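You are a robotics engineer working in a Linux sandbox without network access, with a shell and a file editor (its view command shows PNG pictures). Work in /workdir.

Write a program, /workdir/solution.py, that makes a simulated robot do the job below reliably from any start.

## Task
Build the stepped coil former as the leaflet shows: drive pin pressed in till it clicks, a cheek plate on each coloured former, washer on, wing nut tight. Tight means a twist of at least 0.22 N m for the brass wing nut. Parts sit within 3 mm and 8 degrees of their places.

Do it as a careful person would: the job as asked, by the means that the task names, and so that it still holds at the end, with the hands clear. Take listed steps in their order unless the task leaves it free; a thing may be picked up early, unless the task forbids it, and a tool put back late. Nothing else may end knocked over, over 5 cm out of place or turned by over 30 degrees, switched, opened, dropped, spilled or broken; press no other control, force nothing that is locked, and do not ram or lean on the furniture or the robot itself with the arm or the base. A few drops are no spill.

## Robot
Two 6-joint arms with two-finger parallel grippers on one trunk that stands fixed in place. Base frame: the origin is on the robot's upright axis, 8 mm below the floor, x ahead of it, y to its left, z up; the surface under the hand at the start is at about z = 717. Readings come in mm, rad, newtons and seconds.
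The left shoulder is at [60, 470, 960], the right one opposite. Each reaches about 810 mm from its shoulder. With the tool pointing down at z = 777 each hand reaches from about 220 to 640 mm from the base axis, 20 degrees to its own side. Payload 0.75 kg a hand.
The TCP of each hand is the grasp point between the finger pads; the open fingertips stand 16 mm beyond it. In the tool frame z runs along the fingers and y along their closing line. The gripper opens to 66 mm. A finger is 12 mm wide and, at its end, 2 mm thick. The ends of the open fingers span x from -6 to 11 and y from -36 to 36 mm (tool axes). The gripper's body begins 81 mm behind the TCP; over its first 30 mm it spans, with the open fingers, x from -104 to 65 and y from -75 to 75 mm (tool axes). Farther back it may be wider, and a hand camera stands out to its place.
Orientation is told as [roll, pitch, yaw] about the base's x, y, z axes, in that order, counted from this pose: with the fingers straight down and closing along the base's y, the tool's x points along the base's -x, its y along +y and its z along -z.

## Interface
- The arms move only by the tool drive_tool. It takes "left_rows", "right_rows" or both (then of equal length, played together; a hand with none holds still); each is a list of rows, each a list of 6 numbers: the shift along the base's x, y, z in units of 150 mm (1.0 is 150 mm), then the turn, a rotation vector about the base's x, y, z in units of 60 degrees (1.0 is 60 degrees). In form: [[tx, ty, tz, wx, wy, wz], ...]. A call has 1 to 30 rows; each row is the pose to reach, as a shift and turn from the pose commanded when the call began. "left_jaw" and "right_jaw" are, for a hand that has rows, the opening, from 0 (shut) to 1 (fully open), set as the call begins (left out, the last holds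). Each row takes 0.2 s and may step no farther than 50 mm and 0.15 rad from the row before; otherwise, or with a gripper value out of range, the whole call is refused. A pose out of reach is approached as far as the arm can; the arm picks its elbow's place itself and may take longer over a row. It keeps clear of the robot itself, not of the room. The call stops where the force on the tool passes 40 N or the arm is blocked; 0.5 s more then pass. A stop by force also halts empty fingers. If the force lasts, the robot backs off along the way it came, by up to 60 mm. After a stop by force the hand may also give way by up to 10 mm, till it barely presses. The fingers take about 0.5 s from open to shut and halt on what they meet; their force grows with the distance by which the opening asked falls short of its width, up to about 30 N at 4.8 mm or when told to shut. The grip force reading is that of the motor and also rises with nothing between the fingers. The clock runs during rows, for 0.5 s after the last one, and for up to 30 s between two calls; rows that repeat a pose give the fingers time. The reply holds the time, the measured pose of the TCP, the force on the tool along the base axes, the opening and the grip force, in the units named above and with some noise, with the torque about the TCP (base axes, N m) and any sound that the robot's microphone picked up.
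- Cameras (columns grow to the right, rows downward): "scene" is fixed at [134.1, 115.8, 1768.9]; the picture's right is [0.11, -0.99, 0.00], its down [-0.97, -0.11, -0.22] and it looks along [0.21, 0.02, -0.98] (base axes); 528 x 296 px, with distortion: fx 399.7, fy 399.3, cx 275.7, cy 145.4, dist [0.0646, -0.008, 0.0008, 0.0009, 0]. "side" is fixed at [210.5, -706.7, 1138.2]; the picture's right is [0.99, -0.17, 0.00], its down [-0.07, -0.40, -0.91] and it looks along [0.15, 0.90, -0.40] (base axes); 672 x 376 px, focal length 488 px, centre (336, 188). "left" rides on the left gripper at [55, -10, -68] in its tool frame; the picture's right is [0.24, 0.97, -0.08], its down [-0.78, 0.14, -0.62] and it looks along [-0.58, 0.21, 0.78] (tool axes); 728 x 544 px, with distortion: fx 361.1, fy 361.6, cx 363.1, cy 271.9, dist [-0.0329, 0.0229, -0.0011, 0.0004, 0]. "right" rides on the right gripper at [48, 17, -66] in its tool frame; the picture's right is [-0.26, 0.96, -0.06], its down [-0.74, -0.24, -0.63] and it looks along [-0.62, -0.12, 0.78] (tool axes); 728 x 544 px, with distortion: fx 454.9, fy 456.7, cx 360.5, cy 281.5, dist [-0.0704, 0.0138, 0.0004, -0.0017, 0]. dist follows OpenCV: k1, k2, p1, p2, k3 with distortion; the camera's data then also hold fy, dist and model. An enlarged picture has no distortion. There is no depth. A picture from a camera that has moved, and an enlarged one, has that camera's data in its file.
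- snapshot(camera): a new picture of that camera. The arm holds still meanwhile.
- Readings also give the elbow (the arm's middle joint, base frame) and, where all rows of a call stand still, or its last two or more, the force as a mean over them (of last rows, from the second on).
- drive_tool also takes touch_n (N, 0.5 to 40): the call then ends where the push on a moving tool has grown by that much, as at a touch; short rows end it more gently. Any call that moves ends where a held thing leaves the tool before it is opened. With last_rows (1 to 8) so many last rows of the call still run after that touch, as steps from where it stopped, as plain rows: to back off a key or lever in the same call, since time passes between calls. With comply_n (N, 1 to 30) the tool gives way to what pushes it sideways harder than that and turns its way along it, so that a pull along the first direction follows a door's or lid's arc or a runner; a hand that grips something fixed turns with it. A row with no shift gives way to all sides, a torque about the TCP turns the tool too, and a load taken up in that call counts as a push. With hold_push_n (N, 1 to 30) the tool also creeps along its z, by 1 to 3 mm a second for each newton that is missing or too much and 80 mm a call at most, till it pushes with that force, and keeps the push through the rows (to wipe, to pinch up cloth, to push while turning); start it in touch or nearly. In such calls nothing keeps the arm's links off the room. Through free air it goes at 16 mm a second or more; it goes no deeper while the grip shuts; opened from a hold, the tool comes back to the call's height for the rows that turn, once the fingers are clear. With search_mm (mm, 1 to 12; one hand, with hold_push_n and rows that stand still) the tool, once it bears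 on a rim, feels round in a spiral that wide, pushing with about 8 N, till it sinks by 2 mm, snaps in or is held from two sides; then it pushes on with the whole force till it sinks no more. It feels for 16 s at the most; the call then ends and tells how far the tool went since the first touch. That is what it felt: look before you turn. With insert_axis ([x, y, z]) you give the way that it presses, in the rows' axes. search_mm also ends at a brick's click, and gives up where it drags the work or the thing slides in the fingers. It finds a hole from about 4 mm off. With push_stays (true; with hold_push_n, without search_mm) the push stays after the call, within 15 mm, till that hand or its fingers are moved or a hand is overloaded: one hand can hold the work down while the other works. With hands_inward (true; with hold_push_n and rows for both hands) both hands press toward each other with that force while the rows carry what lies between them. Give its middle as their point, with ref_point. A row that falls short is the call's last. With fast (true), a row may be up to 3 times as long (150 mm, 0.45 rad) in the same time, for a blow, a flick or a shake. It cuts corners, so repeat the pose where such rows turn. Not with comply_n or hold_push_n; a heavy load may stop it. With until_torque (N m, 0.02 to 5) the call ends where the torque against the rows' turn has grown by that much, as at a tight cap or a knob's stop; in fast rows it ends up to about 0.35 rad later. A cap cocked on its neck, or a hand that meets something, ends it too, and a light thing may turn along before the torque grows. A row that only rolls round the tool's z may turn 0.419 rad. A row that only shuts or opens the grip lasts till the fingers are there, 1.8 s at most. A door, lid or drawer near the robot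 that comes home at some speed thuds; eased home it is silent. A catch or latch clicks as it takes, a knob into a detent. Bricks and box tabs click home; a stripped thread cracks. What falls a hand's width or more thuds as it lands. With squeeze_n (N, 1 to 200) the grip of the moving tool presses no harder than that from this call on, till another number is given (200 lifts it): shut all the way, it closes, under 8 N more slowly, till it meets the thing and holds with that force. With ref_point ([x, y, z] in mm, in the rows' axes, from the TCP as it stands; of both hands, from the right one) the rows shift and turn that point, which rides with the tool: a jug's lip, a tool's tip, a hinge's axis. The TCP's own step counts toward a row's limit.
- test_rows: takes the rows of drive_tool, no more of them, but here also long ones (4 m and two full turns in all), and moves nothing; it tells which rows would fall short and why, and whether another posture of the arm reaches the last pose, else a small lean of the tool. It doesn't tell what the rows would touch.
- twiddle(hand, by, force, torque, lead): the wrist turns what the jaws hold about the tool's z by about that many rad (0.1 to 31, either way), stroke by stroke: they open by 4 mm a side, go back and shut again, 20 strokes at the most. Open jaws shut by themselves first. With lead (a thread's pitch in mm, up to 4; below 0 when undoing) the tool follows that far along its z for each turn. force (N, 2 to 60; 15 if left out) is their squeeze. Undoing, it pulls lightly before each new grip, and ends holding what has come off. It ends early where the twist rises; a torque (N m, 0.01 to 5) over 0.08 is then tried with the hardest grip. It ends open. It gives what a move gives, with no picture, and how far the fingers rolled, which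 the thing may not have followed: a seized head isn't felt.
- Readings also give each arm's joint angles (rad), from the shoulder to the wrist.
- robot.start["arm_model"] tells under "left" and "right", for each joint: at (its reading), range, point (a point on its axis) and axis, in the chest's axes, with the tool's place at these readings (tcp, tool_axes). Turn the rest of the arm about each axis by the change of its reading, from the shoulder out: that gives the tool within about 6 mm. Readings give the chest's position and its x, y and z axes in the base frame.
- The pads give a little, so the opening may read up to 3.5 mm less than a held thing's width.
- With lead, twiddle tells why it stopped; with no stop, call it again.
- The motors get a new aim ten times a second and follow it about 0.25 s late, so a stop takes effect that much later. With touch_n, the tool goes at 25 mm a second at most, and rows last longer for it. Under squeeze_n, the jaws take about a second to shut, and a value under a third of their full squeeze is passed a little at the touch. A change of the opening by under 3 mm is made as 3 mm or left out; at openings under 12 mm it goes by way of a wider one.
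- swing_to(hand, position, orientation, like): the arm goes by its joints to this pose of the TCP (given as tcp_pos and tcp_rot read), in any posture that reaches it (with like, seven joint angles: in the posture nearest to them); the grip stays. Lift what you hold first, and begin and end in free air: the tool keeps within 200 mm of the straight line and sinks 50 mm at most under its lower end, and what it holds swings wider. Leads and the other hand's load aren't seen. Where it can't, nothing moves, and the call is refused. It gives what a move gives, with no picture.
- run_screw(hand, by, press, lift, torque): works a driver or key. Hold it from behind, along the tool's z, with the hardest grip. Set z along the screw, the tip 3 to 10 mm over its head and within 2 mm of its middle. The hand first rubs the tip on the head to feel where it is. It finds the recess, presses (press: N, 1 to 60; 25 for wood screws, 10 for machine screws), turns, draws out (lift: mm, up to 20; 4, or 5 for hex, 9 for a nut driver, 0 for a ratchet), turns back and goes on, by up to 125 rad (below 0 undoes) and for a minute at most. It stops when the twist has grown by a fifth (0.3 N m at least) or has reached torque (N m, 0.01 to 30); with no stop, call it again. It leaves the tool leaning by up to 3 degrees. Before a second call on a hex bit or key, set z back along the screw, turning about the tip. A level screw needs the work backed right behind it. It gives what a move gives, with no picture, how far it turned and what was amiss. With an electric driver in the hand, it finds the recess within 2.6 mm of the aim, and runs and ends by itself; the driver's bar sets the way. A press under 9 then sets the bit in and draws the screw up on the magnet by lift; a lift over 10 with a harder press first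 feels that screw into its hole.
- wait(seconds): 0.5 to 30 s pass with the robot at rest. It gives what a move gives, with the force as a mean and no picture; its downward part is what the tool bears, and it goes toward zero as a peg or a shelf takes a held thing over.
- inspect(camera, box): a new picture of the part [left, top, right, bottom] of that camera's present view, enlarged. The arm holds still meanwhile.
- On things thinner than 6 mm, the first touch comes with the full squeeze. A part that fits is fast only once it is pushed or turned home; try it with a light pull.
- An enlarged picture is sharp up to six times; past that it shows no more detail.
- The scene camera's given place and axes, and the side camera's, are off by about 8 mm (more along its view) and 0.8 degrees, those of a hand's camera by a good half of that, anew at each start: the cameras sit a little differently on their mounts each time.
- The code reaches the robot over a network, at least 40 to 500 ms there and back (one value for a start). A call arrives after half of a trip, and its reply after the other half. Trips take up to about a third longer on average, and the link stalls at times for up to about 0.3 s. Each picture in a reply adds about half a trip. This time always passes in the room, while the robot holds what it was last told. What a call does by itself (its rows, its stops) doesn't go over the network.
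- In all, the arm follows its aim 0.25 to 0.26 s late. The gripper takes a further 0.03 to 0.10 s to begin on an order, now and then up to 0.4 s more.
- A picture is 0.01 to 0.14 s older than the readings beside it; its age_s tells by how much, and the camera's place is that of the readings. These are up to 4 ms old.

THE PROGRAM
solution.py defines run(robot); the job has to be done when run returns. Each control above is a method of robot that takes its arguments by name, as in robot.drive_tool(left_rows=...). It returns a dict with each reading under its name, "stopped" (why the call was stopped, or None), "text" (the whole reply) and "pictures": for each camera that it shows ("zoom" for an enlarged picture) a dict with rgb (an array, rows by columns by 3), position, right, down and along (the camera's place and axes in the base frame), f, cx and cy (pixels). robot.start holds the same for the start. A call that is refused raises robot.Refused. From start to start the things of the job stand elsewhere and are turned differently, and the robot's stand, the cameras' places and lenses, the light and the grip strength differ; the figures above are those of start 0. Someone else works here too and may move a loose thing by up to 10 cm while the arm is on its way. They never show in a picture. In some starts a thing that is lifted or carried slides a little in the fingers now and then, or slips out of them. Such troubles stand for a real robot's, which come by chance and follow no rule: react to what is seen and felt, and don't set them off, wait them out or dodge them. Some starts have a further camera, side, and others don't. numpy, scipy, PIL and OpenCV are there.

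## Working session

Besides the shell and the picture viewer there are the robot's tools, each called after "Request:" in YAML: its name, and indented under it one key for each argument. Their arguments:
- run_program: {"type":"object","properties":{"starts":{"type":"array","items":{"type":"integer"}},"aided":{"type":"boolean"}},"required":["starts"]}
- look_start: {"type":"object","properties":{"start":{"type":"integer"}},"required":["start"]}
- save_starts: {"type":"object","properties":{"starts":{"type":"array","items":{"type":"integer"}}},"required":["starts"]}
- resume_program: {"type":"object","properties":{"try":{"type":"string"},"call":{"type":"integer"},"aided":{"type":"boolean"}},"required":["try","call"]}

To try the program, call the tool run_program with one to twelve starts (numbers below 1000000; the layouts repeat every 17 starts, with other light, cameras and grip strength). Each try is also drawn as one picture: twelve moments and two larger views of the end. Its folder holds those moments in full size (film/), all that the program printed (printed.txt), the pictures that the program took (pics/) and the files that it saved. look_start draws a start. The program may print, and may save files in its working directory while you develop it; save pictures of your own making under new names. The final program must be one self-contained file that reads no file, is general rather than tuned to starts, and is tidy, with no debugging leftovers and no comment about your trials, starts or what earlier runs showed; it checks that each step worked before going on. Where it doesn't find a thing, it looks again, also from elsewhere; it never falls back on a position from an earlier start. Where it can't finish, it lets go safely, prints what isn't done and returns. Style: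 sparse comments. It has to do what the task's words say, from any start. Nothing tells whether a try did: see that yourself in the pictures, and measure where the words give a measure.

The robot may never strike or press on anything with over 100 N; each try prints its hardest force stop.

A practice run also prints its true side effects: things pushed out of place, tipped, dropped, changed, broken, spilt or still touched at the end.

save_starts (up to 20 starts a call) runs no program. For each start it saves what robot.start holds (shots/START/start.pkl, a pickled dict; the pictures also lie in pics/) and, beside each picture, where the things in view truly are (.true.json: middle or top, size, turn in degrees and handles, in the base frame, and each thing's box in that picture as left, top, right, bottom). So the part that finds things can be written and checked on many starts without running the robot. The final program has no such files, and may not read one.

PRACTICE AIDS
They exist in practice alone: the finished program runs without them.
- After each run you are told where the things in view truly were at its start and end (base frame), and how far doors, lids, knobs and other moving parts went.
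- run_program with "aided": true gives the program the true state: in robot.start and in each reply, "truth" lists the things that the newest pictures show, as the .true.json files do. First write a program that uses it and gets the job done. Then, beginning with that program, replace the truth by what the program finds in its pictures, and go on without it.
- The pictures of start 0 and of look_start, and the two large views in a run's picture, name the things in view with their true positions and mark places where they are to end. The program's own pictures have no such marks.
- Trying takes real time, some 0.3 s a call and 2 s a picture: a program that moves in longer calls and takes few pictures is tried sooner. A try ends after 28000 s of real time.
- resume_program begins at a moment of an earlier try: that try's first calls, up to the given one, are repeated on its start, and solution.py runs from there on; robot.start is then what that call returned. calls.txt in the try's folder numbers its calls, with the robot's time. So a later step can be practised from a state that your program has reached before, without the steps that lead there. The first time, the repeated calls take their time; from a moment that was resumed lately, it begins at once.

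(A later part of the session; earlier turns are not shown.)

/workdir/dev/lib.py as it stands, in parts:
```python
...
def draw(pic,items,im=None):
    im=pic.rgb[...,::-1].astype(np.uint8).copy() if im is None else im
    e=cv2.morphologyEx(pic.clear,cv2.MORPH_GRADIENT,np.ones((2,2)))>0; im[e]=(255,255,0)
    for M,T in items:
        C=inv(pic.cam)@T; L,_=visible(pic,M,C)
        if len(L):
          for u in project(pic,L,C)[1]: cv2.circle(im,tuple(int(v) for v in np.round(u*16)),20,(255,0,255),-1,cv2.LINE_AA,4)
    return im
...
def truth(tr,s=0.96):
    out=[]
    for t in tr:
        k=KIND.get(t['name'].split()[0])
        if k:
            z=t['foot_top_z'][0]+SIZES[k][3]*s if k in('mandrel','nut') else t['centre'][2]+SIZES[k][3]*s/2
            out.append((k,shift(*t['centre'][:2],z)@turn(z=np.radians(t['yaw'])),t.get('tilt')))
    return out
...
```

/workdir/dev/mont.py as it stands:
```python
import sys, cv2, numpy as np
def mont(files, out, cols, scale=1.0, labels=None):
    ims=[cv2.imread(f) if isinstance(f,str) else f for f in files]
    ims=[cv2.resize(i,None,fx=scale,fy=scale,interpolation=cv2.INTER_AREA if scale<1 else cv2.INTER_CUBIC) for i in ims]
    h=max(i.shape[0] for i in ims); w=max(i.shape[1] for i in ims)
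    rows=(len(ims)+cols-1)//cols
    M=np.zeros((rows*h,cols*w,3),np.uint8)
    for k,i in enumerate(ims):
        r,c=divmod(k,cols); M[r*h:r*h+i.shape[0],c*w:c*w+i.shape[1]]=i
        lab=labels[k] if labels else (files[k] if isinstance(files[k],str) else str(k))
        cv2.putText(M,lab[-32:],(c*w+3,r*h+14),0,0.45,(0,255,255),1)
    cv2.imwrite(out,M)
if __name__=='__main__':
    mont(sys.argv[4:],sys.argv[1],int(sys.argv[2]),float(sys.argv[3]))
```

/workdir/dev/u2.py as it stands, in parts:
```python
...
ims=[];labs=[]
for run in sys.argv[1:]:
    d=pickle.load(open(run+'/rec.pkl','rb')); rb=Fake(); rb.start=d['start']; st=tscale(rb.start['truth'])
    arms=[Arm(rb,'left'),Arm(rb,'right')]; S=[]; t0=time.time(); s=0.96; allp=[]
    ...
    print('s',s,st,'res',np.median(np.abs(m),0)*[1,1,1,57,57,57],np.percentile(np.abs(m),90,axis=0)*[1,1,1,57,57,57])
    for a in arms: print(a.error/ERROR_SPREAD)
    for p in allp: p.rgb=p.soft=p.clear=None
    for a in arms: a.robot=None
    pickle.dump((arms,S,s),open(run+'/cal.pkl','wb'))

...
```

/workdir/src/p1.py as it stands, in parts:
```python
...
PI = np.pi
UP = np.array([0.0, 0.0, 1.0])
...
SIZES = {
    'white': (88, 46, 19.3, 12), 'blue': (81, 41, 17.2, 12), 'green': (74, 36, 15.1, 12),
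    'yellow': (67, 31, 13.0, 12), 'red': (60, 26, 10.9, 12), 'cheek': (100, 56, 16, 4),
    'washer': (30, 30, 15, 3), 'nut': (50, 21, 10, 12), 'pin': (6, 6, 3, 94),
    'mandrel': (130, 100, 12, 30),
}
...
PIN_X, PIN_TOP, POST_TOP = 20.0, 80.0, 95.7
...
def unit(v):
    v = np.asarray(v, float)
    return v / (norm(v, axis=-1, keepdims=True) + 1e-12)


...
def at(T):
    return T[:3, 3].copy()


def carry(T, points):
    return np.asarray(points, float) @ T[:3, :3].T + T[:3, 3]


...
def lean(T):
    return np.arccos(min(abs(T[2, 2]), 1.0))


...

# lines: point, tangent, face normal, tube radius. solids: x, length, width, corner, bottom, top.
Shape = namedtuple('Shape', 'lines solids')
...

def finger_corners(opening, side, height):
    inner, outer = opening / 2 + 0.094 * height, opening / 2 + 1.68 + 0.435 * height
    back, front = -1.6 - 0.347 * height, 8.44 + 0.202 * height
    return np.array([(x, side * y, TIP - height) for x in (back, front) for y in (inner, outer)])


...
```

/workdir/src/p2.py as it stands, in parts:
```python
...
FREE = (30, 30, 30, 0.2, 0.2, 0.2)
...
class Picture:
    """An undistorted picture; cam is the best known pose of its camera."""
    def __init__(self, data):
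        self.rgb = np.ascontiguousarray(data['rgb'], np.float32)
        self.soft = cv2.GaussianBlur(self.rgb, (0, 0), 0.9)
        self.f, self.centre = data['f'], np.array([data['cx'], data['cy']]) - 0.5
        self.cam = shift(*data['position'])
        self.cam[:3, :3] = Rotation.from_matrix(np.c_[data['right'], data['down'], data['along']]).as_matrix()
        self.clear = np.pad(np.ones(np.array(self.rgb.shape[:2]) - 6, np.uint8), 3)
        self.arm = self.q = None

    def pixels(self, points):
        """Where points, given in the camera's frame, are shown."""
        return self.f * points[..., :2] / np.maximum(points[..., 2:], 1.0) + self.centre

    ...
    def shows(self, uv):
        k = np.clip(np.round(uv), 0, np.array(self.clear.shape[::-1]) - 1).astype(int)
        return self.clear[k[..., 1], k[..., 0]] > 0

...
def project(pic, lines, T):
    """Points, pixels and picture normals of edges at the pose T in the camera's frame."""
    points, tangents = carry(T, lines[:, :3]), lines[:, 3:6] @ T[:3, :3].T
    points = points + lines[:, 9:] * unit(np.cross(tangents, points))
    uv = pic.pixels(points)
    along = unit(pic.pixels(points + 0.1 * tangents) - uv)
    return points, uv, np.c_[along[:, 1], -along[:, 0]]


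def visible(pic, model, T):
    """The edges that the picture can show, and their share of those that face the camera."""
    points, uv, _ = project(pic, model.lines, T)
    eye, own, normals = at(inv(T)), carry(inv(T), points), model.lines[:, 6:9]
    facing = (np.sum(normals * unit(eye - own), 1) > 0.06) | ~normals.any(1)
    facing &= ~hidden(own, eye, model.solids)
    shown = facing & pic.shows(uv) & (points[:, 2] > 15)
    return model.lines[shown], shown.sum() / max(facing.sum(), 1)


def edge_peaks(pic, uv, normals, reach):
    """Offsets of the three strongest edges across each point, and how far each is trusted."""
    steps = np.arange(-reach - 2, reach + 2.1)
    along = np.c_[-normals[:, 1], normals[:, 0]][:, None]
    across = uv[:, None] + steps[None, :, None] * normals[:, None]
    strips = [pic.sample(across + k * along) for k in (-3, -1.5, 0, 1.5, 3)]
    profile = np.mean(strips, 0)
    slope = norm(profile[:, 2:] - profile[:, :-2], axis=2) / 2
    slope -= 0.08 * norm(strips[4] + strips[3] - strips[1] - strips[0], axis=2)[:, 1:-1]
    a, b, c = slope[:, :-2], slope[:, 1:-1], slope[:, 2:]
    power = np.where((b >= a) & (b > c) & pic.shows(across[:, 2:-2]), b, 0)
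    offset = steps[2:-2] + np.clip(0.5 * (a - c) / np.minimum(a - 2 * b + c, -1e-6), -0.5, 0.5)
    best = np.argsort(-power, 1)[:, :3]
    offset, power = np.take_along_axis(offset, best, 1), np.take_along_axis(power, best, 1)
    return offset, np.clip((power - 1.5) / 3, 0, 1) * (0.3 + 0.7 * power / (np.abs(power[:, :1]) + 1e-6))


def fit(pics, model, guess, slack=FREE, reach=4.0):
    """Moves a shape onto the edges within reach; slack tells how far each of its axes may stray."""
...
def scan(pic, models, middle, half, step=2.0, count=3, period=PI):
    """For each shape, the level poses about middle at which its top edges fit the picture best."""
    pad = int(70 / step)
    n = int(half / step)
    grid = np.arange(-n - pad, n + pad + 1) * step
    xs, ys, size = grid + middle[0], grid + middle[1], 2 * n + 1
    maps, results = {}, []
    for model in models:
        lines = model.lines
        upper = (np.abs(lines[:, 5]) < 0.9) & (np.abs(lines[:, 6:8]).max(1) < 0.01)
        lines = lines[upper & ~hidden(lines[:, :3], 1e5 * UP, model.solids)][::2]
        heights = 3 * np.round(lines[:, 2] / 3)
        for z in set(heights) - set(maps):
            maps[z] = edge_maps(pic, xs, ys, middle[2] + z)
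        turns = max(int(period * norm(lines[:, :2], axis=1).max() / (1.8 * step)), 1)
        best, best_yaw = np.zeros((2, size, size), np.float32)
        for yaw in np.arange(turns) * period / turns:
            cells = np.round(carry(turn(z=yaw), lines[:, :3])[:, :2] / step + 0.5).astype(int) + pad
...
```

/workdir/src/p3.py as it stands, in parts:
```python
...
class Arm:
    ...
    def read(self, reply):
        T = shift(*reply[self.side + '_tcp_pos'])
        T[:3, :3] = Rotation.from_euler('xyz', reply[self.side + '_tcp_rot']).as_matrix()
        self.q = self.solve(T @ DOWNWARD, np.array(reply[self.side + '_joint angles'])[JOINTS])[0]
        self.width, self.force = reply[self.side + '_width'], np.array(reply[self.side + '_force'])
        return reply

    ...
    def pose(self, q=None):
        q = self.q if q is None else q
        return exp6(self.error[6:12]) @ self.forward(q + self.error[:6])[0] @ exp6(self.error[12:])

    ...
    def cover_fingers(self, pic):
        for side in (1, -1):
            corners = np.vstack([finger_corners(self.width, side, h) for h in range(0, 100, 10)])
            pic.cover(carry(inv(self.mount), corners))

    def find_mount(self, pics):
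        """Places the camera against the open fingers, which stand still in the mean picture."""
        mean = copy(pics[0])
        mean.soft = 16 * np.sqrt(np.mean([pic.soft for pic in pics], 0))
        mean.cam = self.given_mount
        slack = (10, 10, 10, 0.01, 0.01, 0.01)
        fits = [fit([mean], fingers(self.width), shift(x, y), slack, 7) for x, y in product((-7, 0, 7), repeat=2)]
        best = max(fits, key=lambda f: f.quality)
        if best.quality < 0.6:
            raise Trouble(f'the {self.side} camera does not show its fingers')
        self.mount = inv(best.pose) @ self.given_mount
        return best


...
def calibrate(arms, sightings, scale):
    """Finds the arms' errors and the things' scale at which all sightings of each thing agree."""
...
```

View /workdir/v/m1.png

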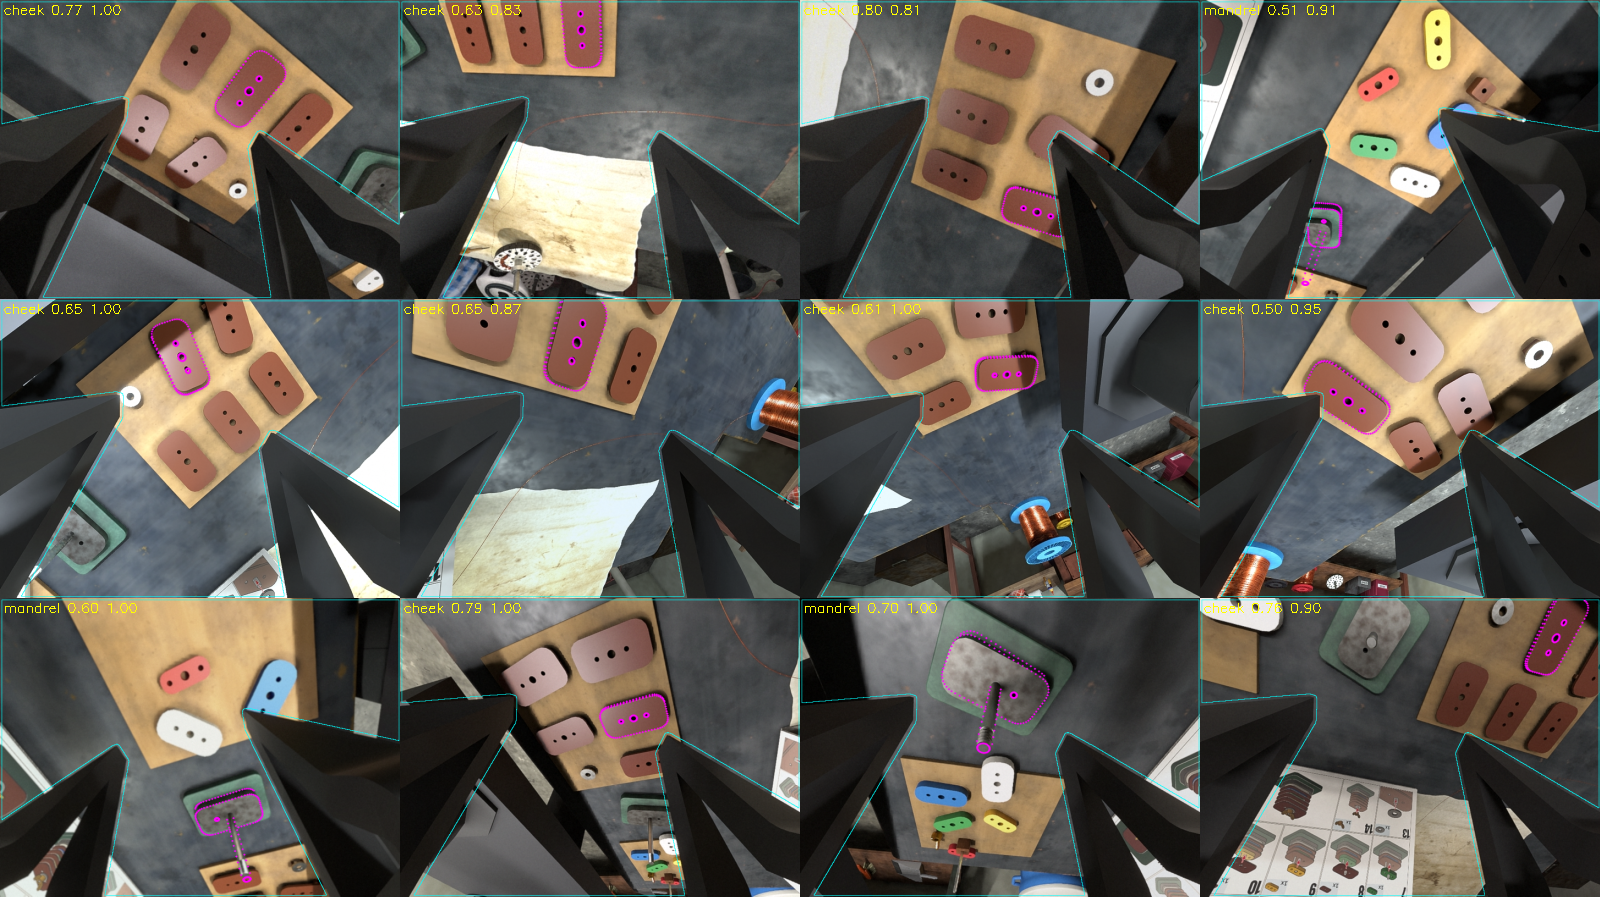

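```bash
cd /workdir && python3 - <<'EOF'
s=open('src/p1.py').read()
a=s.index("# lines: point, tangent"); b=s.index("def finger_corners")
s=s[:a]+'''# A row of lines: point, tangent, outward side, wall, tube radius. The wall is the height of the
# side below an upper edge, or LOWER for a lower edge. A row of solids: x, length, width, corner
# radius, bottom, top.
Shape = namedtuple('Shape', 'lines solids')
LOWER = -1.0


def edges(points, tangents, sides=(0, 0, 0), wall=0.0, tube=0.0):
    columns = (points, tangents, sides, [wall], [tube])
    return np.hstack([np.broadcast_to(c, (len(points), np.shape(c)[-1])) for c in columns])


def line(p, q, n, **more):
    p, q = np.array(p, float), np.array(q, float)
    return edges(p + np.outer((np.arange(n) + 0.5) / n, q - p), unit(q - p), **more)


def ring(r, z, wall=0.0, x=0.0, n=24, bore=False):
    a = (np.arange(n) + 0.5) * 2 * PI / n
    out = np.c_[np.cos(a), np.sin(a), 0 * a]
    return edges(r * out + [x, 0, z], np.cross(UP, out), -out if bore else out, wall)


def rod(r, bottom, top, x=0.0, n=12):
    return np.vstack([line((x, 0, bottom), (x, 0, top), n, tube=t) for t in (r, -r)])


def outline(length, width, r, z, wall):
    corners = []
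    for k, (sx, sy) in enumerate([(1, 1), (-1, 1), (-1, -1), (1, -1)]):
        a = (k + np.arange(5) / 4) * PI / 2
        x, y = sx * (length / 2 - r) + r * np.cos(a), sy * (width / 2 - r) + r * np.sin(a)
        corners += list(np.c_[x, y, 0 * a + z])
    return np.vstack([line(p, q, int(np.clip(norm(q - p) / 3.5, 2, 14)), sides=np.cross(unit(q - p), UP), wall=wall)
                      for p, q in zip(corners, corners[1:] + corners[:1])])


def plate(kind, z=0.0):
    length, width, r, height = SIZES[kind]
    if kind == 'washer':
        lines = [ring(r, z, height, n=48), ring(r, z - height, LOWER, n=48), ring(5.5, z, n=32)]
    else:
        lines = [outline(length, width, r, z, height), outline(length, width, r, z - height, LOWER),
                 ring(5.3, z), ring(3.3, z, x=PIN_X, n=16), ring(3.3, z, x=-PIN_X, n=16)]
    return lines, [(0, length, width, r, z - height, z)]


def wing_nut(g=(8.75, 5.15, 10.5, 12, 2, 17, 23, 10, 0, 25, 4, 18, -5)):
    top, bore, foot, height, half, x0, x1, crest, root, x2, z2, x3, z3 = g
    lines = [ring(top, 0, n=40), ring(bore, 0, n=32), ring(foot, -height, LOWER, n=32)]
    for sx, sy in product((1, -1), repeat=2):
        rim = np.array([(top, half, root), (x0, half, crest), (x1, half, crest), (x2, half, z2),
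                        (x3, half, z3)]) * [sx, sy, 1]
        lines += [line(rim[0], rim[1], 8), line(rim[1], rim[2], 6),
                  line(rim[3], rim[4], 5, sides=(0, sy, 0), wall=LOWER)]
    return lines, [(0, 2 * top, 2 * top, top, -height, 0)]


def mandrel(stack):
    lines = [outline(100, 58, 16, 0, 14), outline(100, 58, 16, -14, LOWER), ring(3.93, POST_TOP, n=32),
             outline(129, 99, 11.6, -15.5, 1e-3), outline(129, 99, 11.6, -28.5, LOWER)]
    solids = [(0, 100, 58, 16, -14, 0), (0, 10, 10, 5, 0, POST_TOP)]
    z = 0
    for kind in stack[1:]:
        z += SIZES[kind][3]
        more = plate(kind, z)
        lines, solids = lines + more[0], solids + more[1]
    lines.append(rod(5, z + 3, POST_TOP - 2))
    if stack:
        solids.append((PIN_X, 6, 6, 3, 0, PIN_TOP))
    else:
        lines.append(ring(3.05, 0, x=PIN_X))
    return lines, solids


@lru_cache(maxsize=None)
def shape(kind, scale, stack=()):
    """The edges of a thing, about the middle of its top face (of the mandrel: of its foot's)."""
    if kind == 'mandrel':
        lines, solids = mandrel(stack)
    elif kind == 'nut':
        lines, solids = wing_nut()
    elif kind == 'pin':
        lines, solids = [rod(3, -92, -2, n=30), ring(1.9, 0, n=20)], [(0, 6, 6, 3, -94, 0)]
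    else:
        lines, solids = plate(kind)
    return Shape(np.vstack(lines) * np.r_[[scale] * 3, [1] * 7, scale], np.array(solids) * scale)


'''+s[b:]
open('src/p1.py','w').write(s)
s=open('src/p2.py').read()
s=s.replace("lines[:, 9:] * unit","lines[:, 10:] * unit")
s=s.replace("""    eye, own, normals = at(inv(T)), carry(inv(T), points), model.lines[:, 6:9]
    facing = (np.sum(normals * unit(eye - own), 1) > 0.06) | ~normals.any(1)
""","""    eye, own, wall = at(inv(T)), carry(inv(T), points), model.lines[:, 9]
    aspect = np.sum(model.lines[:, 6:9] * unit(eye - own), 1)
    wall_pixels = wall * aspect * pic.f / np.maximum(points[:, 2], 1)
    facing = np.where(wall == LOWER, aspect > 0, (wall_pixels <= 0) | (wall_pixels > 4))
""")
s=s.replace("(np.abs(lines[:, 6:8]).max(1) < 0.01)","(lines[:, 9] != LOWER)")
open('src/p2.py','w').write(s)
s=open('dev/u2.py').read()
s=s.replace("    for a in arms: print(a.error/ERROR_SPREAD)","""    S=[];n=0;ims=[];labs=[]
    for pic in allp:
        pic.cam=pic.arm.pose(pic.q)@pic.arm.mount
        here=[(k,*np.round(at(W)[:2])) for k,W,_ in truth(pic.tr,st)]
        for mk,T in marks.items():
            M=shape(mk[0],s)
            if mk not in here or visible(pic,M,inv(pic.cam)@T)[1]<0.7 or norm(at(T)-at(pic.cam))>420: continue
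            f=fit([pic],M,T,FREE,1.5); n+=1
            if f.quality>0.8:
                C=inv(pic.cam)@f.pose; C[:3,3]/=s; S.append(Sighting(pic,mk,C,f.info))
            else: ims.append(draw(pic,[(M,f.pose)])); labs.append(f'{mk[0]} {f.quality:.2f} {f.shown:.2f}')
    s,marks,m=calibrate(arms,S,s)
    print('s',s,n,len(S),'res',np.median(np.abs(m),0)*[1,1,1,57,57,57],np.percentile(np.abs(m),90,axis=0)*[1,1,1,57,57,57],np.median([np.sqrt(x@o.info@x) for x,o in zip(m,S)]))
    for pic in allp: pic.cam=pic.arm.pose(pic.q)@pic.arm.mount
    print({k[0]:round(T[2,3],1) for k,T in marks.items()},[round(T[2,3],1) for k,T in marks.items() if k[0]=='cheek'],[round(57*lean(T),1) for T in marks.values()])
    for a in arms: print(a.error/ERROR_SPREAD)""").replace("pickle.dump((arms,S,s)","pickle.dump((arms,S,s,marks,[p.cam for p in allp[26:]+allp[:26]])").replace("round(T[2,3],1)","round(float(T[2,3]),1)").replace("round(57*lean(T),1)","round(float(57*lean(T)),1)")
open('dev/u2.py','w').write(s)
EOF
python3 dev/u2.py runs/007_start{2,6,13,1,8,14}
```

```text
runs/007_start2 left 1.0 [ 4.81 -6.87 -1.47  0.04  0.12 -0.16] [-0.   -0.01  0.01 -0.02 -0.02 -0.01]Traceback (most recent call last):
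  File "/workdir/dev/u2.py", line 19, in <module>
    c=scan(pic,[M],at(W),45,2.5,2,2*PI if k=='mandrel' else PI)[0]; n+=1
      ~~~~^^^^^^^^^^^^^^^^^^^^^^^^^^^^^^^^^^^^^^^^^^^^^^^^^^^^^
  File "/workdir/src/p2.py", line 153, in scan
    score += maps[z][way][y:y + size, x:x + size]
ValueError: operands could not be broadcast together with shapes (37,37) (37,36) (37,37) 
```

```bash
cd /workdir && sed -i 's|    pad = int(70 / step)|    pad = int(max(norm(m.lines[:, :2], axis=1).max() for m in models) / step) + 3|' src/p2.py && python3 dev/u2.py runs/007_start{2,6,13,1,8,14}
```

```text
runs/007_start2 left 1.0 [ 4.81 -6.87 -1.47  0.04  0.12 -0.16] [-0.   -0.01  0.01 -0.02 -0.02 -0.01]
    68 2 3
runs/007_start2 right 1.0 [-0.32 -3.2   1.23  0.33 -0.04 -0.27] [-0.    0.01 -0.    0.01 -0.01  0.02]
    64 1 6
s 0.9279 0.9299503198010662 res [0.24 0.24 0.55 0.71 0.51 0.19] [1.14 0.89 2.66 2.19 1.38 0.62]
s 0.928 148 147 res [0.25 0.22 0.57 0.77 0.54 0.19] [1.06 0.88 2.53 2.28 1.47 0.6 ] 4.330255774749003
{'cheek': 728.6, 'mandrel': 736.0, 'white': 727.3, 'yellow': 728.3, 'red': 727.5, 'blue': 727.5, 'green': 727.6} [728.9, 728.8, 729.3, 728.7, 728.6] [0.0, 1.2, 0.9, 0.1, 0.0, 0.1, 0.1, 0.0, 0.0, 0.0, 0.0]
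[-0.09  0.14 -0.27  0.49  0.45 -0.18 -0.3   0.19  0.23  0.    0.12  0.42  0.03  0.    0.09  0.43 -0.09 -0.05]
[-0.1   0.49 -0.21 -0.35  0.01 -0.66  0.3  -0.19 -0.23 -0.2  -0.51  0.59 -0.2  -0.01  0.13  0.01 -0.02 -0.03]
runs/007_start6 left 1.0 [-0.18 -1.45 -2.72  0.43 -0.72 -0.47] [-0.   -0.    0.02  0.01  0.03  0.  ]
    78 4 3
runs/007_start6 right 1.0 [-3.3  -1.41 -3.41  0.11 -0.11 -0.35] [-0.01  0.02  0.02  0.03  0.01  0.04]
    77 5 6
s 0.9776 0.9786979113347272 res [0.23 0.27 0.61 0.69 0.55 0.21] [1.5  1.51 4.95 3.24 1.91 0.88]
s 0.978 168 168 res [0.22 0.25 0.56 0.49 0.39 0.17] [0.89 1.13 2.57 2.46 1.25 0.63] 4.147256740294607
{'cheek': 730.3, 'mandrel': 739.2, 'white': 729.9, 'blue': 729.7, 'red': 729.7, 'green': 729.8, 'yellow': 727.0} [730.4, 730.5, 730.0, 729.9, 730.3] [0.0, 0.0, 0.0, 0.0, 0.0, 0.0, 0.0, 0.0, 0.0, 0.0, 8.4]
[ 0.16 -0.01  0.01 -0.33  0.64 -0.47 -0.14  0.66 -0.01  0.29  0.19  0.04  0.12  0.06 -0.01  0.14  0.05  0.24]
[-0.   -0.23 -0.05  0.28  1.24 -1.47  0.14 -0.66  0.01 -0.07  0.3  -0.13 -0.02  0.18 -0.08  0.08 -0.29 -0.62]
runs/007_start13 left 1.0 [-3.06 -0.41  0.63  0.38 -0.08  0.2 ] [-0.01 -0.02  0.02 -0.05  0.   -0.02]
    72 2 3
runs/007_start13 right 1.0 [ 2.55 -3.42 -1.33 -0.42 -0.43 -0.03] [ 0.01 -0.04 -0.05 -0.09  0.01 -0.07]
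    74 3 6
s 0.9586 0.9638122707525694 res [0.33 0.41 1.08 0.98 0.68 0.37] [2.55 2.23 5.16 3.5  1.97 0.89]
s 0.9603 154 149 res [0.36 0.45 1.07 0.83 0.62 0.32] [1.93 2.43 4.15 2.31 2.17 0.85] 4.820762785281652
{'mandrel': 742.0, 'white': 733.6, 'red': 733.2, 'cheek': 733.0, 'yellow': 734.1, 'blue': 732.9, 'green': 731.0} [733.1, 732.7, 732.8, 733.6, 733.0] [0.0, 0.1, 0.1, 0.0, 0.1, 0.7, 2.8, 0.0, 0.1, 0.0, 9.9]
[-0.05 -0.27 -0.25  0.5  -0.49  0.94 -0.31 -0.14 -0.08  0.02  0.45 -0.35  0.4   0.05  0.42 -0.18 -0.45 -0.23]
[-0.14  0.37  0.07 -0.94 -0.51  0.7   0.31  0.14  0.08 -0.1  -0.15  0.1  -0.39 -0.04 -0.04 -0.28  0.2   0.2 ]
runs/007_start1 left 1.0 [-7.67  3.33  7.2   0.17 -0.14 -0.13] [ 0.   -0.    0.01  0.03 -0.02 -0.  ]
    63 17 3
runs/007_start1 right 1.0 [ 0.01 -1.37 10.4   0.24 -0.2   0.31] [-0.03  0.04  0.07  0.05 -0.02  0.05]
    86 6 6
s 0.9252 0.9299503198010662 res [0.34 0.49 1.28 1.09 0.79 0.34] [1.75 2.29 4.94 4.06 3.9  1.17]
s 0.9255 156 148 res [0.27 0.44 1.22 1.11 0.82 0.31] [1.77 1.99 3.6  3.38 2.65 0.8 ] 4.878765900124119
{'cheek': 737.0, 'green': 734.2, 'mandrel': 743.9, 'yellow': 735.0, 'white': 735.1, 'blue': 734.7, 'red': 734.4} [737.5, 736.5, 737.6, 738.1, 737.0] [0.0, 0.0, 0.0, 0.0, 0.0, 0.0, 0.0, 0.0, 0.1, 0.0, 0.0]
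[ 0.64 -0.49  0.42 -1.11 -0.98  0.14 -0.28  1.06 -0.01  0.69  0.27  0.64  0.31 -0.2   0.17  0.08 -0.57 -0.49]
[ 0.19 -0.07 -0.13 -1.26  0.91 -1.77  0.28 -1.06  0.01 -0.23  0.19  0.4  -0.21 -0.03 -0.11  0.01 -0.07 -0.67]
runs/007_start8 left 1.0 [-0.14 -2.92 -5.83  0.31 -0.6   0.45] [ 0.01 -0.    0.01 -0.   -0.02  0.01]
    78 25 3
runs/007_start8 right 1.0 [ 0.86 -1.83  3.59 -0.45  0.36  0.34] [-0.   -0.    0.02 -0.01  0.02 -0.  ]
    83 4 7
s 0.9682 0.9682702452105437 res [0.23 0.21 0.65 0.75 0.54 0.24] [1.06 1.14 4.19 4.29 2.37 0.74]
s 0.9682 166 159 res [0.18 0.19 0.52 0.43 0.32 0.17] [0.65 1.09 1.83 2.35 1.34 0.57] 3.1522700594772197
{'cheek': 730.7, 'mandrel': 740.5, 'white': 731.1, 'blue': 731.1, 'green': 731.2, 'yellow': 731.2, 'red': 731.4} [730.4, 730.4, 730.2, 730.4, 730.7] [0.0, 0.0, 0.0, 0.0, 0.0, 0.0, 0.0, 0.0, 0.0, 0.0, 0.0]
[ 0.46  0.02 -0.06 -1.72  0.61 -0.35  0.02  0.38 -0.61  0.28 -0.03 -0.26 -0.05  0.11 -0.13  0.05  0.    0.14]
[-0.5   0.12 -0.04  2.15 -0.18 -0.48 -0.02 -0.38  0.61  0.08 -0.08 -0.51 -0.07 -0.05  0.01 -0.02 -0.05 -0.08]
runs/007_start14 left 1.0 [ 3.47 -3.39 -6.61  0.02  0.08 -0.12] [-0.    0.01 -0.02 -0.    0.02  0.01]
    72 27 3
runs/007_start14 right 1.0 [-4.03 -2.88 -0.16  0.22 -0.32 -0.66] [ 0.01 -0.02 -0.02 -0.02 -0.02 -0.05]
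    81 20 6
s 0.9236 0.9252975401482865 res [0.23 0.42 1.04 1.04 0.83 0.38] [1.18 1.5  3.17 3.38 2.88 1.04]
s 0.9236 163 145 res [0.25 0.38 0.84 0.8  0.51 0.29] [1.33 1.42 2.66 2.38 2.29 0.98] 4.128497694678302
{'cheek': 723.4, 'white': 723.3, 'red': 723.2, 'mandrel': 731.0, 'blue': 723.0, 'green': 723.3, 'yellow': 718.8} [722.8, 723.1, 723.3, 722.9, 723.4] [0.0, 0.2, 1.1, 0.0, 0.1, 0.0, 0.1, 0.0, 0.1, 7.3, 0.0]
[ 0.09  0.57  0.21 -1.41  0.91 -0.48  0.21  0.52 -0.2   0.06 -0.61 -0.13  0.03 -0.11 -0.04  0.34  0.12  0.47]
[ 0.49  0.19  0.01 -0.12 -0.11  0.97 -0.21 -0.52  0.2  -0.48 -0.19 -0.32 -0.15 -0.04 -0.27  0.36 -0.25  0.1 ]
```

```bash
cd /workdir && cat > dev/u3.py <<'EOF'
from lib import *
rows=[]; ims=[]
for run in sys.argv[1:]:
    d=pickle.load(open(run+'/rec.pkl','rb')); arms,S,s,marks,cams=pickle.load(open(run+'/cal.pkl','rb')); R=[]
    for e,cam in zip(d['log'],cams):
        pic=Picture(e['pic']); pic.cam=cam; arm=arms[e['h']=='right']; arm.cover_fingers(pic)
        here=[(k,*np.round(at(W)[:2])) for k,W,_ in truth(e['r']['truth'])]
        for mk,T in marks.items():
            if mk not in here or mk[0]=='mandrel': continue
            M=shape(mk[0],s); C=inv(cam)@T; L,sh=visible(pic,M,C)
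            if sh<0.9: continue
            P,uv,n=project(pic,L,C); off,tr=edge_peaks(pic,uv,n,3); k=np.argmax(tr/(1+off**2)**2,1); o=off[np.arange(len(k)),k]; ok=tr[np.arange(len(k)),k]>0.2
            asp=np.sum(L[:,6:9]*unit(at(inv(C))-L[:,:3]),1); wp=SIZES[mk[0]][3]*asp*pic.f/P[:,2]
            R.append(np.c_[o,wp,L[:,9],np.full(len(o),mk[0]=='cheek'),pic.f/P[:,2],np.abs(L[:,0])>10][ok])
            if mk[0]=='cheek' and len(R)%25==0 and len(ims)<8:
                u=pic.pixels(at(C)); im=cv2.resize(cv2.getRectSubPix(pic.rgb[...,::-1].astype(np.uint8),(160,160),tuple(map(float,u))),None,fx=4,fy=4,interpolation=cv2.INTER_CUBIC)
                for p in uv: cv2.circle(im,tuple(int(v) for v in np.round(((p-u+80)*4-.5))),1,(0,255,0),-1)
                ims.append(im)
    R=np.vstack(R); print(run)
    for ch in (1,0):
        r=R[R[:,3]==ch]; B=[-20,-3,-1,0,.5,1,2,3,4,6,30]
        print(' cheek' if ch else ' former','sil',np.array([np.median(r[(r[:,1]>a)&(r[:,1]<=b)&((r[:,2]<0)|((r[:,2]>0)&(r[:,1]<0))),0]) for a,b in zip(B,B[1:])]),'crease %.2f'%np.median(r[(r[:,2]>0)&(r[:,1]>0),0]),'holes',np.array([np.median(r[(r[:,2]==0)&(r[:,5]==k),0]) for k in (0,1)]))
mont(ims[:6],'v/m1.png',3,0.8)
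EOF
python3 dev/u3.py runs/007_start{2,13,1,14} 2>/dev/null
```

```text
runs/007_start2
 cheek sil [ 0.04  0.02 -0.01  0.13  0.03  0.42  1.05  0.4  -0.05   nan] crease -0.34 holes [0.45 0.61]
 former sil [-0.02 -0.07 -0.11 -0.02  0.31  1.1   0.14  0.04  0.04 -0.08] crease -0.23 holes [0.56 0.68]
runs/007_start13
 cheek sil [ 0.13  0.03 -0.1  -0.15  0.21  0.92  0.98  1.49   nan   nan] crease nan holes [0.55 0.68]
 former sil [-0.05 -0.15 -0.18  0.03  0.49  1.35  0.6   0.1   0.01  0.06] crease -0.20 holes [0.72 0.74]
runs/007_start1
 cheek sil [ 0.37  0.06 -0.07 -0.01 -0.05  0.7   1.35  2.21   nan   nan] crease nan holes [0.65 0.67]
 former sil [-0.07 -0.09 -0.2   0.11  0.7   0.89  0.01  0.11  0.09  0.05] crease -0.16 holes [0.64 0.65]
runs/007_start14
 cheek sil [ 0.05  0.02 -0.02  0.01  0.28 -0.25  0.2   2.06  0.39   nan] crease -0.02 holes [0.49 0.61]
 former sil [-0.14 -0.16 -0.22  0.1   0.38  0.81  1.66  0.04  0.14  0.17] crease -0.25 holes [0.76 0.74]
```

View /workdir/v/m1.png

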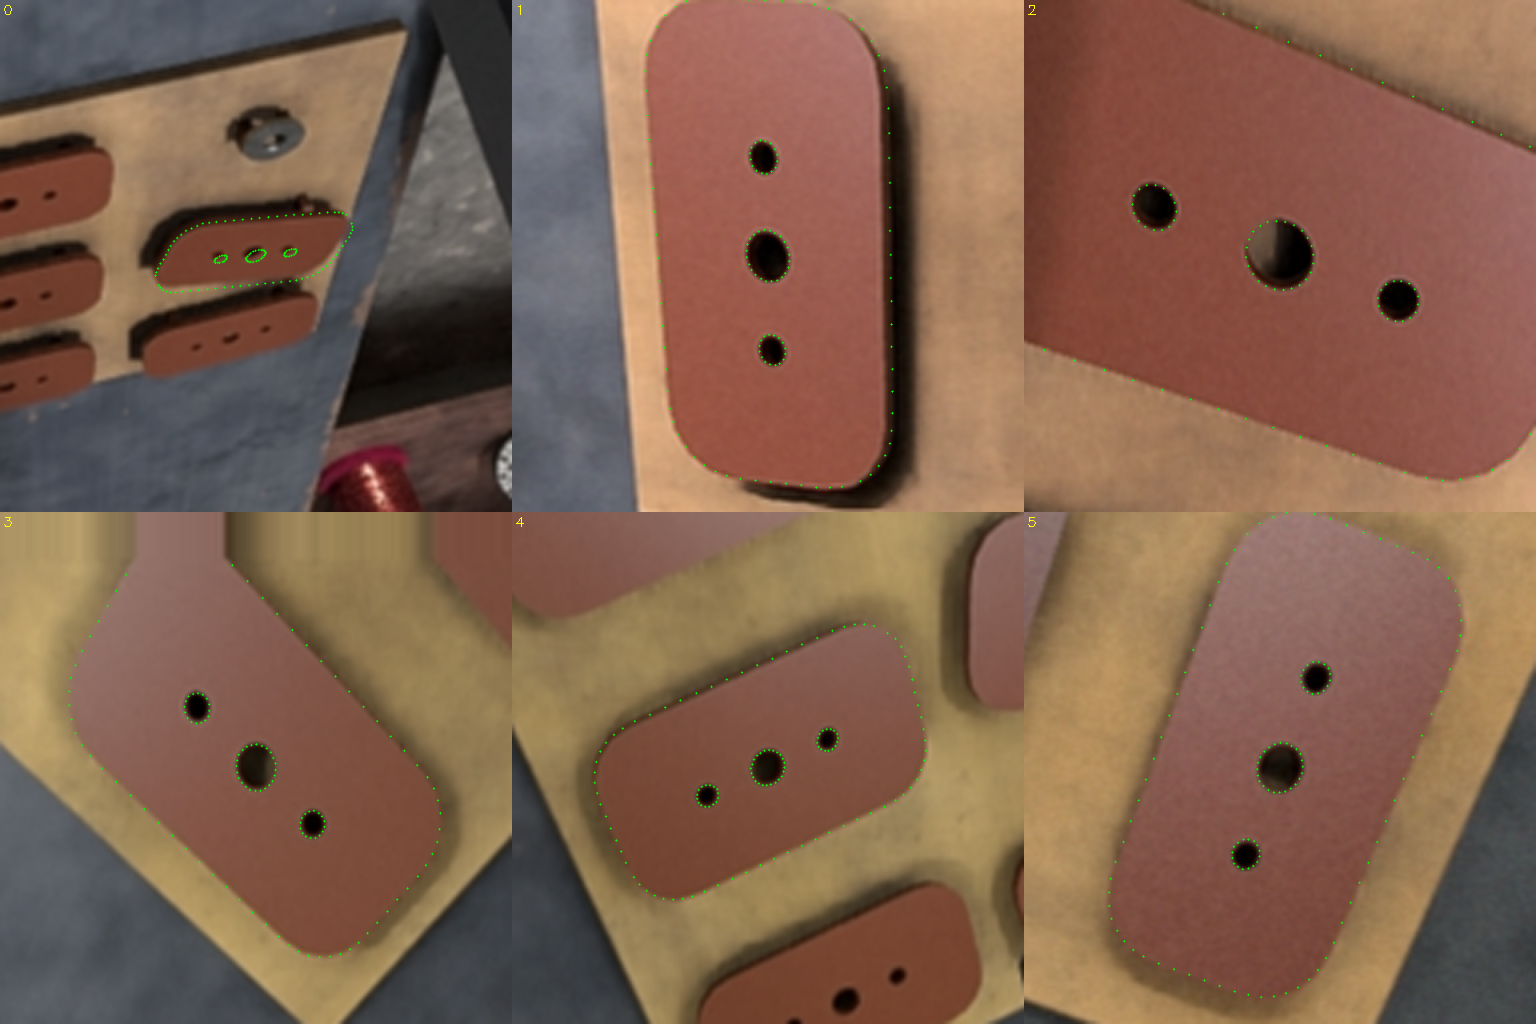

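```bash
cd /workdir && python3 - <<'EOF'
s=open('src/p1.py').read()
a=s.index("# A row of lines"); b=s.index("def mandrel(stack)")
s=s[:a]+'''# A row of lines: point, tangent, wall, tube radius. A lower edge's wall is the outward normal of
# the side above it times its height. A row of solids: x, length, width, corner, bottom, top.
Shape = namedtuple('Shape', 'lines solids')


def edges(points, tangents, wall=(0, 0, 0), tube=0.0):
    columns = (points, tangents, wall, [tube])
    return np.hstack([np.broadcast_to(c, (len(points), np.shape(c)[-1])) for c in columns])


def line(p, q, n, **more):
    p, q = np.array(p, float), np.array(q, float)
    return edges(p + np.outer((np.arange(n) + 0.5) / n, q - p), unit(q - p), **more)


def ring(r, z, x=0.0, n=24, wall=0.0):
    a = (np.arange(n) + 0.5) * 2 * PI / n
    out = np.c_[np.cos(a), np.sin(a), 0 * a]
    return edges(r * out + [x, 0, z], np.cross(UP, out), wall * out)


def outline(length, width, r, z, wall=0.0):
    corners = []
    for k, (sx, sy) in enumerate([(1, 1), (-1, 1), (-1, -1), (1, -1)]):
        a = (k + np.arange(5) / 4) * PI / 2
        x, y = sx * (length / 2 - r) + r * np.cos(a), sy * (width / 2 - r) + r * np.sin(a)
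        corners += list(np.c_[x, y, 0 * a + z])
    return np.vstack([line(p, q, int(np.clip(norm(q - p) / 3.5, 2, 14)), wall=wall * np.cross(unit(q - p), UP))
                      for p, q in zip(corners, corners[1:] + corners[:1])])


def plate(kind, z=0.0):
    length, width, r, height = SIZES[kind]
    if kind == 'washer':
        lines = [ring(r, z, n=48), ring(r, z - height, wall=height), ring(5.5, z, n=32)]
    else:
        lines = [outline(length, width, r, z), outline(length, width, r, z - height, height)[::2],
                 ring(5.3, z), ring(3.3, z, PIN_X, 16), ring(3.3, z, -PIN_X, 16)]
    return lines, [(0, length, width, r, z - height, z)]


def wing_nut(g=(8.75, 5.15, 10.5, 12, 2, 17, 23, 10, 0, 25, 4, 18, -5)):
    top, bore, foot, height, half, x0, x1, crest, root, x2, z2, x3, z3 = g
    lines = [ring(top, 0, n=40), ring(bore, 0, n=32), ring(foot, -height, n=32, wall=2 * height)]
    for sx, sy in product((1, -1), repeat=2):
        rim = np.array([(top, half, root), (x0, half, crest), (x1, half, crest), (x2, half, z2),
                        (x3, half, z3)]) * [sx, sy, 1]
        lines += [line(rim[0], rim[1], 8), line(rim[1], rim[2], 6), line(rim[3], rim[4], 5, wall=(0, 10 * sy, 0))]
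    return lines, [(0, 2 * top, 2 * top, top, -height, 0)]


'''+s[b:]
s=s.replace("""[outline(100, 58, 16, 0, 14), outline(100, 58, 16, -14, LOWER), ring(3.93, POST_TOP, n=32),
             outline(129, 99, 11.6, -15.5, 1e-3), outline(129, 99, 11.6, -28.5, LOWER)]""","""[outline(100, 58, 16, 0), outline(100, 58, 16, -14, 14)[::2], outline(129, 99, 11.6, -15.5)[::2],
             ring(3.93, POST_TOP, n=32)]""").replace("[1] * 7","[1] * 6")
open('src/p1.py','w').write(s)
s=open('src/p2.py').read()
s=s.replace("lines[:, 10:] * unit","lines[:, 9:] * unit")
a=s.index("    eye, own, wall ="); b=s.index("    facing &= ~hidden")
s=s[:a]+"""    eye, own, walls = at(inv(T)), carry(inv(T), points), model.lines[:, 6:9]
    facing = (np.sum(walls * unit(eye - own), 1) * pic.f > 5 * points[:, 2]) | ~walls.any(1)
"""+s[b:]
s=s.replace("(lines[:, 9] != LOWER)","~lines[:, 6:9].any(1)")
s=s.replace("self.soft = cv2.GaussianBlur(self.rgb, (0, 0), 0.9)","self.light = cv2.GaussianBlur((self.rgb / 255) ** 2.2, (0, 0), 0.8)").replace("self.soft","self.light")
s=s.replace("""    power = np.where((b >= a) & (b > c) & pic.shows(across[:, 2:-2]), b, 0)
""","""    gain = 116 * (profile[:, 2:-2].mean(2) + 0.004) ** -0.55
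    power = np.where((b >= a) & (b > c) & pic.shows(across[:, 2:-2]), b * gain, 0)
""").replace("np.minimum(a - 2 * b + c, -1e-6)","np.minimum(a - 2 * b + c, -1e-9)")
open('src/p2.py','w').write(s)
s=open('src/p3.py').read()
s=s.replace("mean.soft = 16 * np.sqrt(np.mean([pic.soft for pic in pics], 0))","mean.light = np.mean([pic.light for pic in pics], 0)")
open('src/p3.py','w').write(s)
EOF
sed -i 's/p.soft=/p.light=/' dev/u2.py;  python3 dev/u2.py runs/007_start{2,6,13,1,8,14}
```

```text
runs/007_start2 left 1.0 [ 4.79 -6.87 -1.34  0.06  0.13 -0.15] [-0.   -0.    0.01  0.   -0.02 -0.  ]Traceback (most recent call last):
  File "/workdir/dev/u2.py", line 17, in <module>
    M=shape(k,s)
  File "/workdir/src/p1.py", line 168, in shape
    lines, solids = mandrel(stack)
                    ~~~~~~~^^^^^^^
  File "/workdir/src/p1.py", line 156, in mandrel
    lines.append(rod(5, z + 3, POST_TOP - 2))
                 ^^^
NameError: name 'rod' is not defined
```

```bash
cd /workdir && python3 - <<'EOF'
s=open('src/p1.py').read()
s=s.replace("def outline(","""def rod(r, bottom, top, x=0.0, n=12):
    return np.vstack([line((x, 0, bottom), (x, 0, top), n, tube=t) for t in (r, -r)])


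def outline(""")
open('src/p1.py','w').write(s)
EOF
python3 dev/u2.py runs/007_start{2,6,13,1,8,14}
```

```text
runs/007_start2 left 1.0 [ 4.79 -6.87 -1.34  0.06  0.13 -0.15] [-0.   -0.    0.01  0.   -0.02 -0.  ]
    69 0 4
runs/007_start2 right 1.0 [-0.37 -3.23  1.5   0.34 -0.01 -0.27] [ 0.    0.01 -0.    0.   -0.01  0.01]
    65 1 7
s 0.9295 0.9299503198010662 res [0.14 0.13 0.34 0.19 0.24 0.1 ] [0.5  0.37 1.04 0.99 0.73 0.27]
s 0.9294 145 145 res [0.12 0.13 0.33 0.2  0.24 0.09] [0.49 0.4  1.09 1.06 0.71 0.27] 2.3645005022684114
{'cheek': 729.6, 'mandrel': 736.3, 'white': 727.8, 'yellow': 728.3, 'red': 727.7, 'blue': 727.8, 'green': 727.8} [730.0, 729.8, 729.6, 729.8, 729.6] [0.0, 0.0, 0.0, 0.0, 0.0, 0.0, 0.0, 0.0, 0.0, 0.0, 0.0]
[-0.05  0.12 -0.26  0.48  0.45 -0.17 -0.08  0.15  0.11  0.02 -0.05  0.27 -0.09  0.    0.11  0.45  0.   -0.01]
[ 0.06  0.37 -0.14 -0.35 -0.   -0.64  0.08 -0.15 -0.11 -0.15 -0.42 -0.04 -0.11  0.01  0.34  0.05 -0.05 -0.08]
runs/007_start6 left 1.0 [-0.21 -1.44 -2.58  0.41 -0.7  -0.48] [0.   0.   0.01 0.01 0.   0.  ]
    78 1 3
runs/007_start6 right 1.0 [-3.32 -1.43 -3.28  0.1  -0.1  -0.37] [-0.    0.01  0.01  0.01 -0.02  0.02]
    77 2 7
s 0.9783 0.9786979113347272 res [0.17 0.16 0.42 0.21 0.2  0.08] [0.58 0.54 1.36 0.83 0.62 0.26]
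s 0.9784 169 169 res [0.16 0.14 0.4  0.22 0.19 0.09] [0.6  0.51 1.29 0.8  0.56 0.27] 2.480929336430646
{'cheek': 730.6, 'mandrel': 740.1, 'white': 730.7, 'blue': 730.4, 'red': 730.4, 'green': 730.5, 'yellow': 727.7} [730.6, 730.6, 730.5, 730.4, 730.6] [0.0, 0.0, 0.0, 0.0, 0.1, 0.0, 0.0, 0.0, 0.0, 0.0, 8.4]
[ 0.17 -0.01  0.05 -0.32  0.64 -0.48  0.03  0.46 -0.05  0.14 -0.03 -0.12 -0.04  0.02  0.04  0.07  0.15  0.18]
[ 0.07 -0.28 -0.01  0.27  1.23 -1.47 -0.03 -0.46  0.05 -0.1   0.24 -0.47 -0.03  0.2   0.03  0.07 -0.29 -0.65]
runs/007_start13 left 1.0 [-3.13 -0.42  0.96  0.38 -0.03  0.17] [-0.01 -0.02  0.01 -0.01  0.02 -0.02]
    72 0 3
runs/007_start13 right 1.0 [ 2.49 -3.48 -0.94 -0.47 -0.37 -0.07] [ 0.01 -0.04 -0.03 -0.1   0.   -0.07]
    73 0 6
s 0.9624 0.9638122707525694 res [0.14 0.16 0.41 0.2  0.28 0.15] [0.57 0.72 1.15 0.79 0.65 0.45]
s 0.9625 154 153 res [0.14 0.17 0.42 0.2  0.28 0.16] [0.54 0.76 1.15 0.77 0.67 0.44] 2.3375097567060816
{'mandrel': 742.6, 'white': 733.6, 'red': 733.5, 'cheek': 732.9, 'yellow': 733.8, 'blue': 733.3, 'green': 730.4} [733.1, 732.8, 732.7, 732.8, 732.9] [0.0, 0.0, 0.0, 0.0, 0.0, 0.0, 0.0, 0.0, 0.0, 0.0, 10.6]
[ 0.   -0.18 -0.2   0.49 -0.49  1.01  0.05 -0.42  0.14 -0.17  0.32 -0.05  0.09  0.1   0.44 -0.13 -0.17 -0.01]
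[-0.07  0.07  0.18 -0.94 -0.52  0.7  -0.05  0.42 -0.14 -0.05 -0.08  0.22 -0.31 -0.07  0.18 -0.37  0.25  0.16]
runs/007_start1 left 1.0 [-7.76  3.36  7.61  0.14 -0.09 -0.12] [ 0.   -0.01 -0.01 -0.01 -0.   -0.  ]
    65 5 3
runs/007_start1 right 1.0 [-0.05 -1.42 10.8   0.23 -0.18  0.29] [-0.02  0.01  0.06  0.04 -0.02  0.02]
    86 4 6
s 0.9262 0.9299503198010662 res [0.16 0.27 0.62 0.36 0.34 0.14] [0.64 1.04 2.33 1.34 1.23 0.54]
s 0.9263 155 155 res [0.15 0.27 0.64 0.36 0.33 0.13] [0.69 1.12 2.23 1.2  1.03 0.52] 2.751750338725836
{'cheek': 735.6, 'green': 734.7, 'mandrel': 743.6, 'yellow': 735.2, 'white': 735.0, 'blue': 734.6, 'red': 734.7} [735.6, 735.5, 735.5, 735.5, 735.6] [0.0, 0.0, 0.0, 0.0, 0.0, 0.0, 0.1, 0.0, 0.0, 0.0, 0.0]
[ 0.49 -0.3   0.46 -1.09 -1.03  0.21  0.    0.57 -0.06  0.37 -0.05 -0.   -0.03 -0.04  0.51  0.15 -0.29 -0.26]
[ 0.08  0.04 -0.19 -1.26  0.91 -1.77 -0.   -0.57  0.06 -0.2   0.11  0.22 -0.17  0.01  0.08  0.04 -0.1  -0.73]
runs/007_start8 left 1.0 [-0.19 -2.92 -5.58  0.3  -0.53  0.43] [-0.   -0.01 -0.   -0.02  0.01 -0.01]
    75 8 3
runs/007_start8 right 1.0 [ 0.83 -1.83  3.72 -0.41  0.37  0.35] [-0.   -0.    0.03  0.    0.03  0.  ]
    83 3 7
s 0.9684 0.9682702452105437 res [0.15 0.18 0.56 0.3  0.27 0.11] [0.63 0.74 1.54 1.29 0.84 0.36]
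s 0.9682 166 166 res [0.13 0.19 0.58 0.24 0.22 0.1 ] [0.67 0.73 1.44 0.98 0.71 0.34] 2.4220859507795494
{'cheek': 730.6, 'mandrel': 740.5, 'white': 731.0, 'blue': 730.7, 'green': 730.9, 'yellow': 731.0, 'red': 730.7} [730.8, 730.5, 730.6, 730.5, 730.6] [0.0, 0.0, 0.0, 0.0, 0.0, 0.0, 0.0, 0.0, 0.0, 0.0, 0.0]
[ 0.49  0.    0.02 -1.73  0.58 -0.32 -0.09  0.31 -0.58  0.3  -0.05  0.55 -0.1   0.08  0.05  0.02  0.11  0.22]
[-0.33  0.07 -0.02  2.15 -0.17 -0.48  0.09 -0.31  0.58  0.13 -0.01 -0.11 -0.02 -0.02  0.1   0.08 -0.08 -0.05]
runs/007_start14 left 1.0 [ 3.45 -3.38 -6.47  0.04  0.09 -0.12] [ 0.01  0.02 -0.03  0.03 -0.01  0.03]
    73 13 3
runs/007_start14 right 1.0 [-4.15 -2.96  0.48  0.23 -0.2  -0.67] [ 0.   -0.01 -0.04 -0.06  0.01 -0.03]
    80 5 6
s 0.924 0.9252975401482865 res [0.16 0.21 0.33 0.28 0.25 0.13] [0.59 0.79 1.73 1.2  0.92 0.5 ]
s 0.9239 163 163 res [0.16 0.21 0.41 0.26 0.27 0.12] [0.67 0.73 1.5  0.98 0.67 0.4 ] 2.7285935868627362
{'cheek': 724.6, 'white': 723.2, 'red': 722.9, 'mandrel': 732.0, 'blue': 723.1, 'green': 721.3, 'yellow': 716.5} [725.0, 724.8, 724.9, 725.0, 724.6] [0.0, 0.0, 0.0, 0.0, 0.1, 0.0, 0.1, 0.0, 0.0, 8.2, 0.0]
[ 0.07  0.37  0.34 -1.41  0.88 -0.44  0.15  0.43 -0.27  0.34 -0.53  0.13 -0.02 -0.07  0.15  0.42  0.17  0.62]
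[ 0.48  0.13  0.05 -0.12 -0.12  0.93 -0.15 -0.43  0.27 -0.11 -0.12 -0.05 -0.16  0.01  0.13  0.43 -0.09  0.21]Traceback (most recent call last):
  File "/workdir/dev/u2.py", line 48, in <module>
    k=max(len(ims)//12,1); mont(ims[::k][:12],'v/m1.png',4,0.55,labs[::k])
                           ~~~~^^^^^^^^^^^^^^^^^^^^^^^^^^^^^^^^^^^^^^^^^^^
  File "/workdir/dev/mont.py", line 5, in mont
    h=max(i.shape[0] for i in ims); w=max(i.shape[1] for i in ims)
ValueError: max() iterable argument is empty
```

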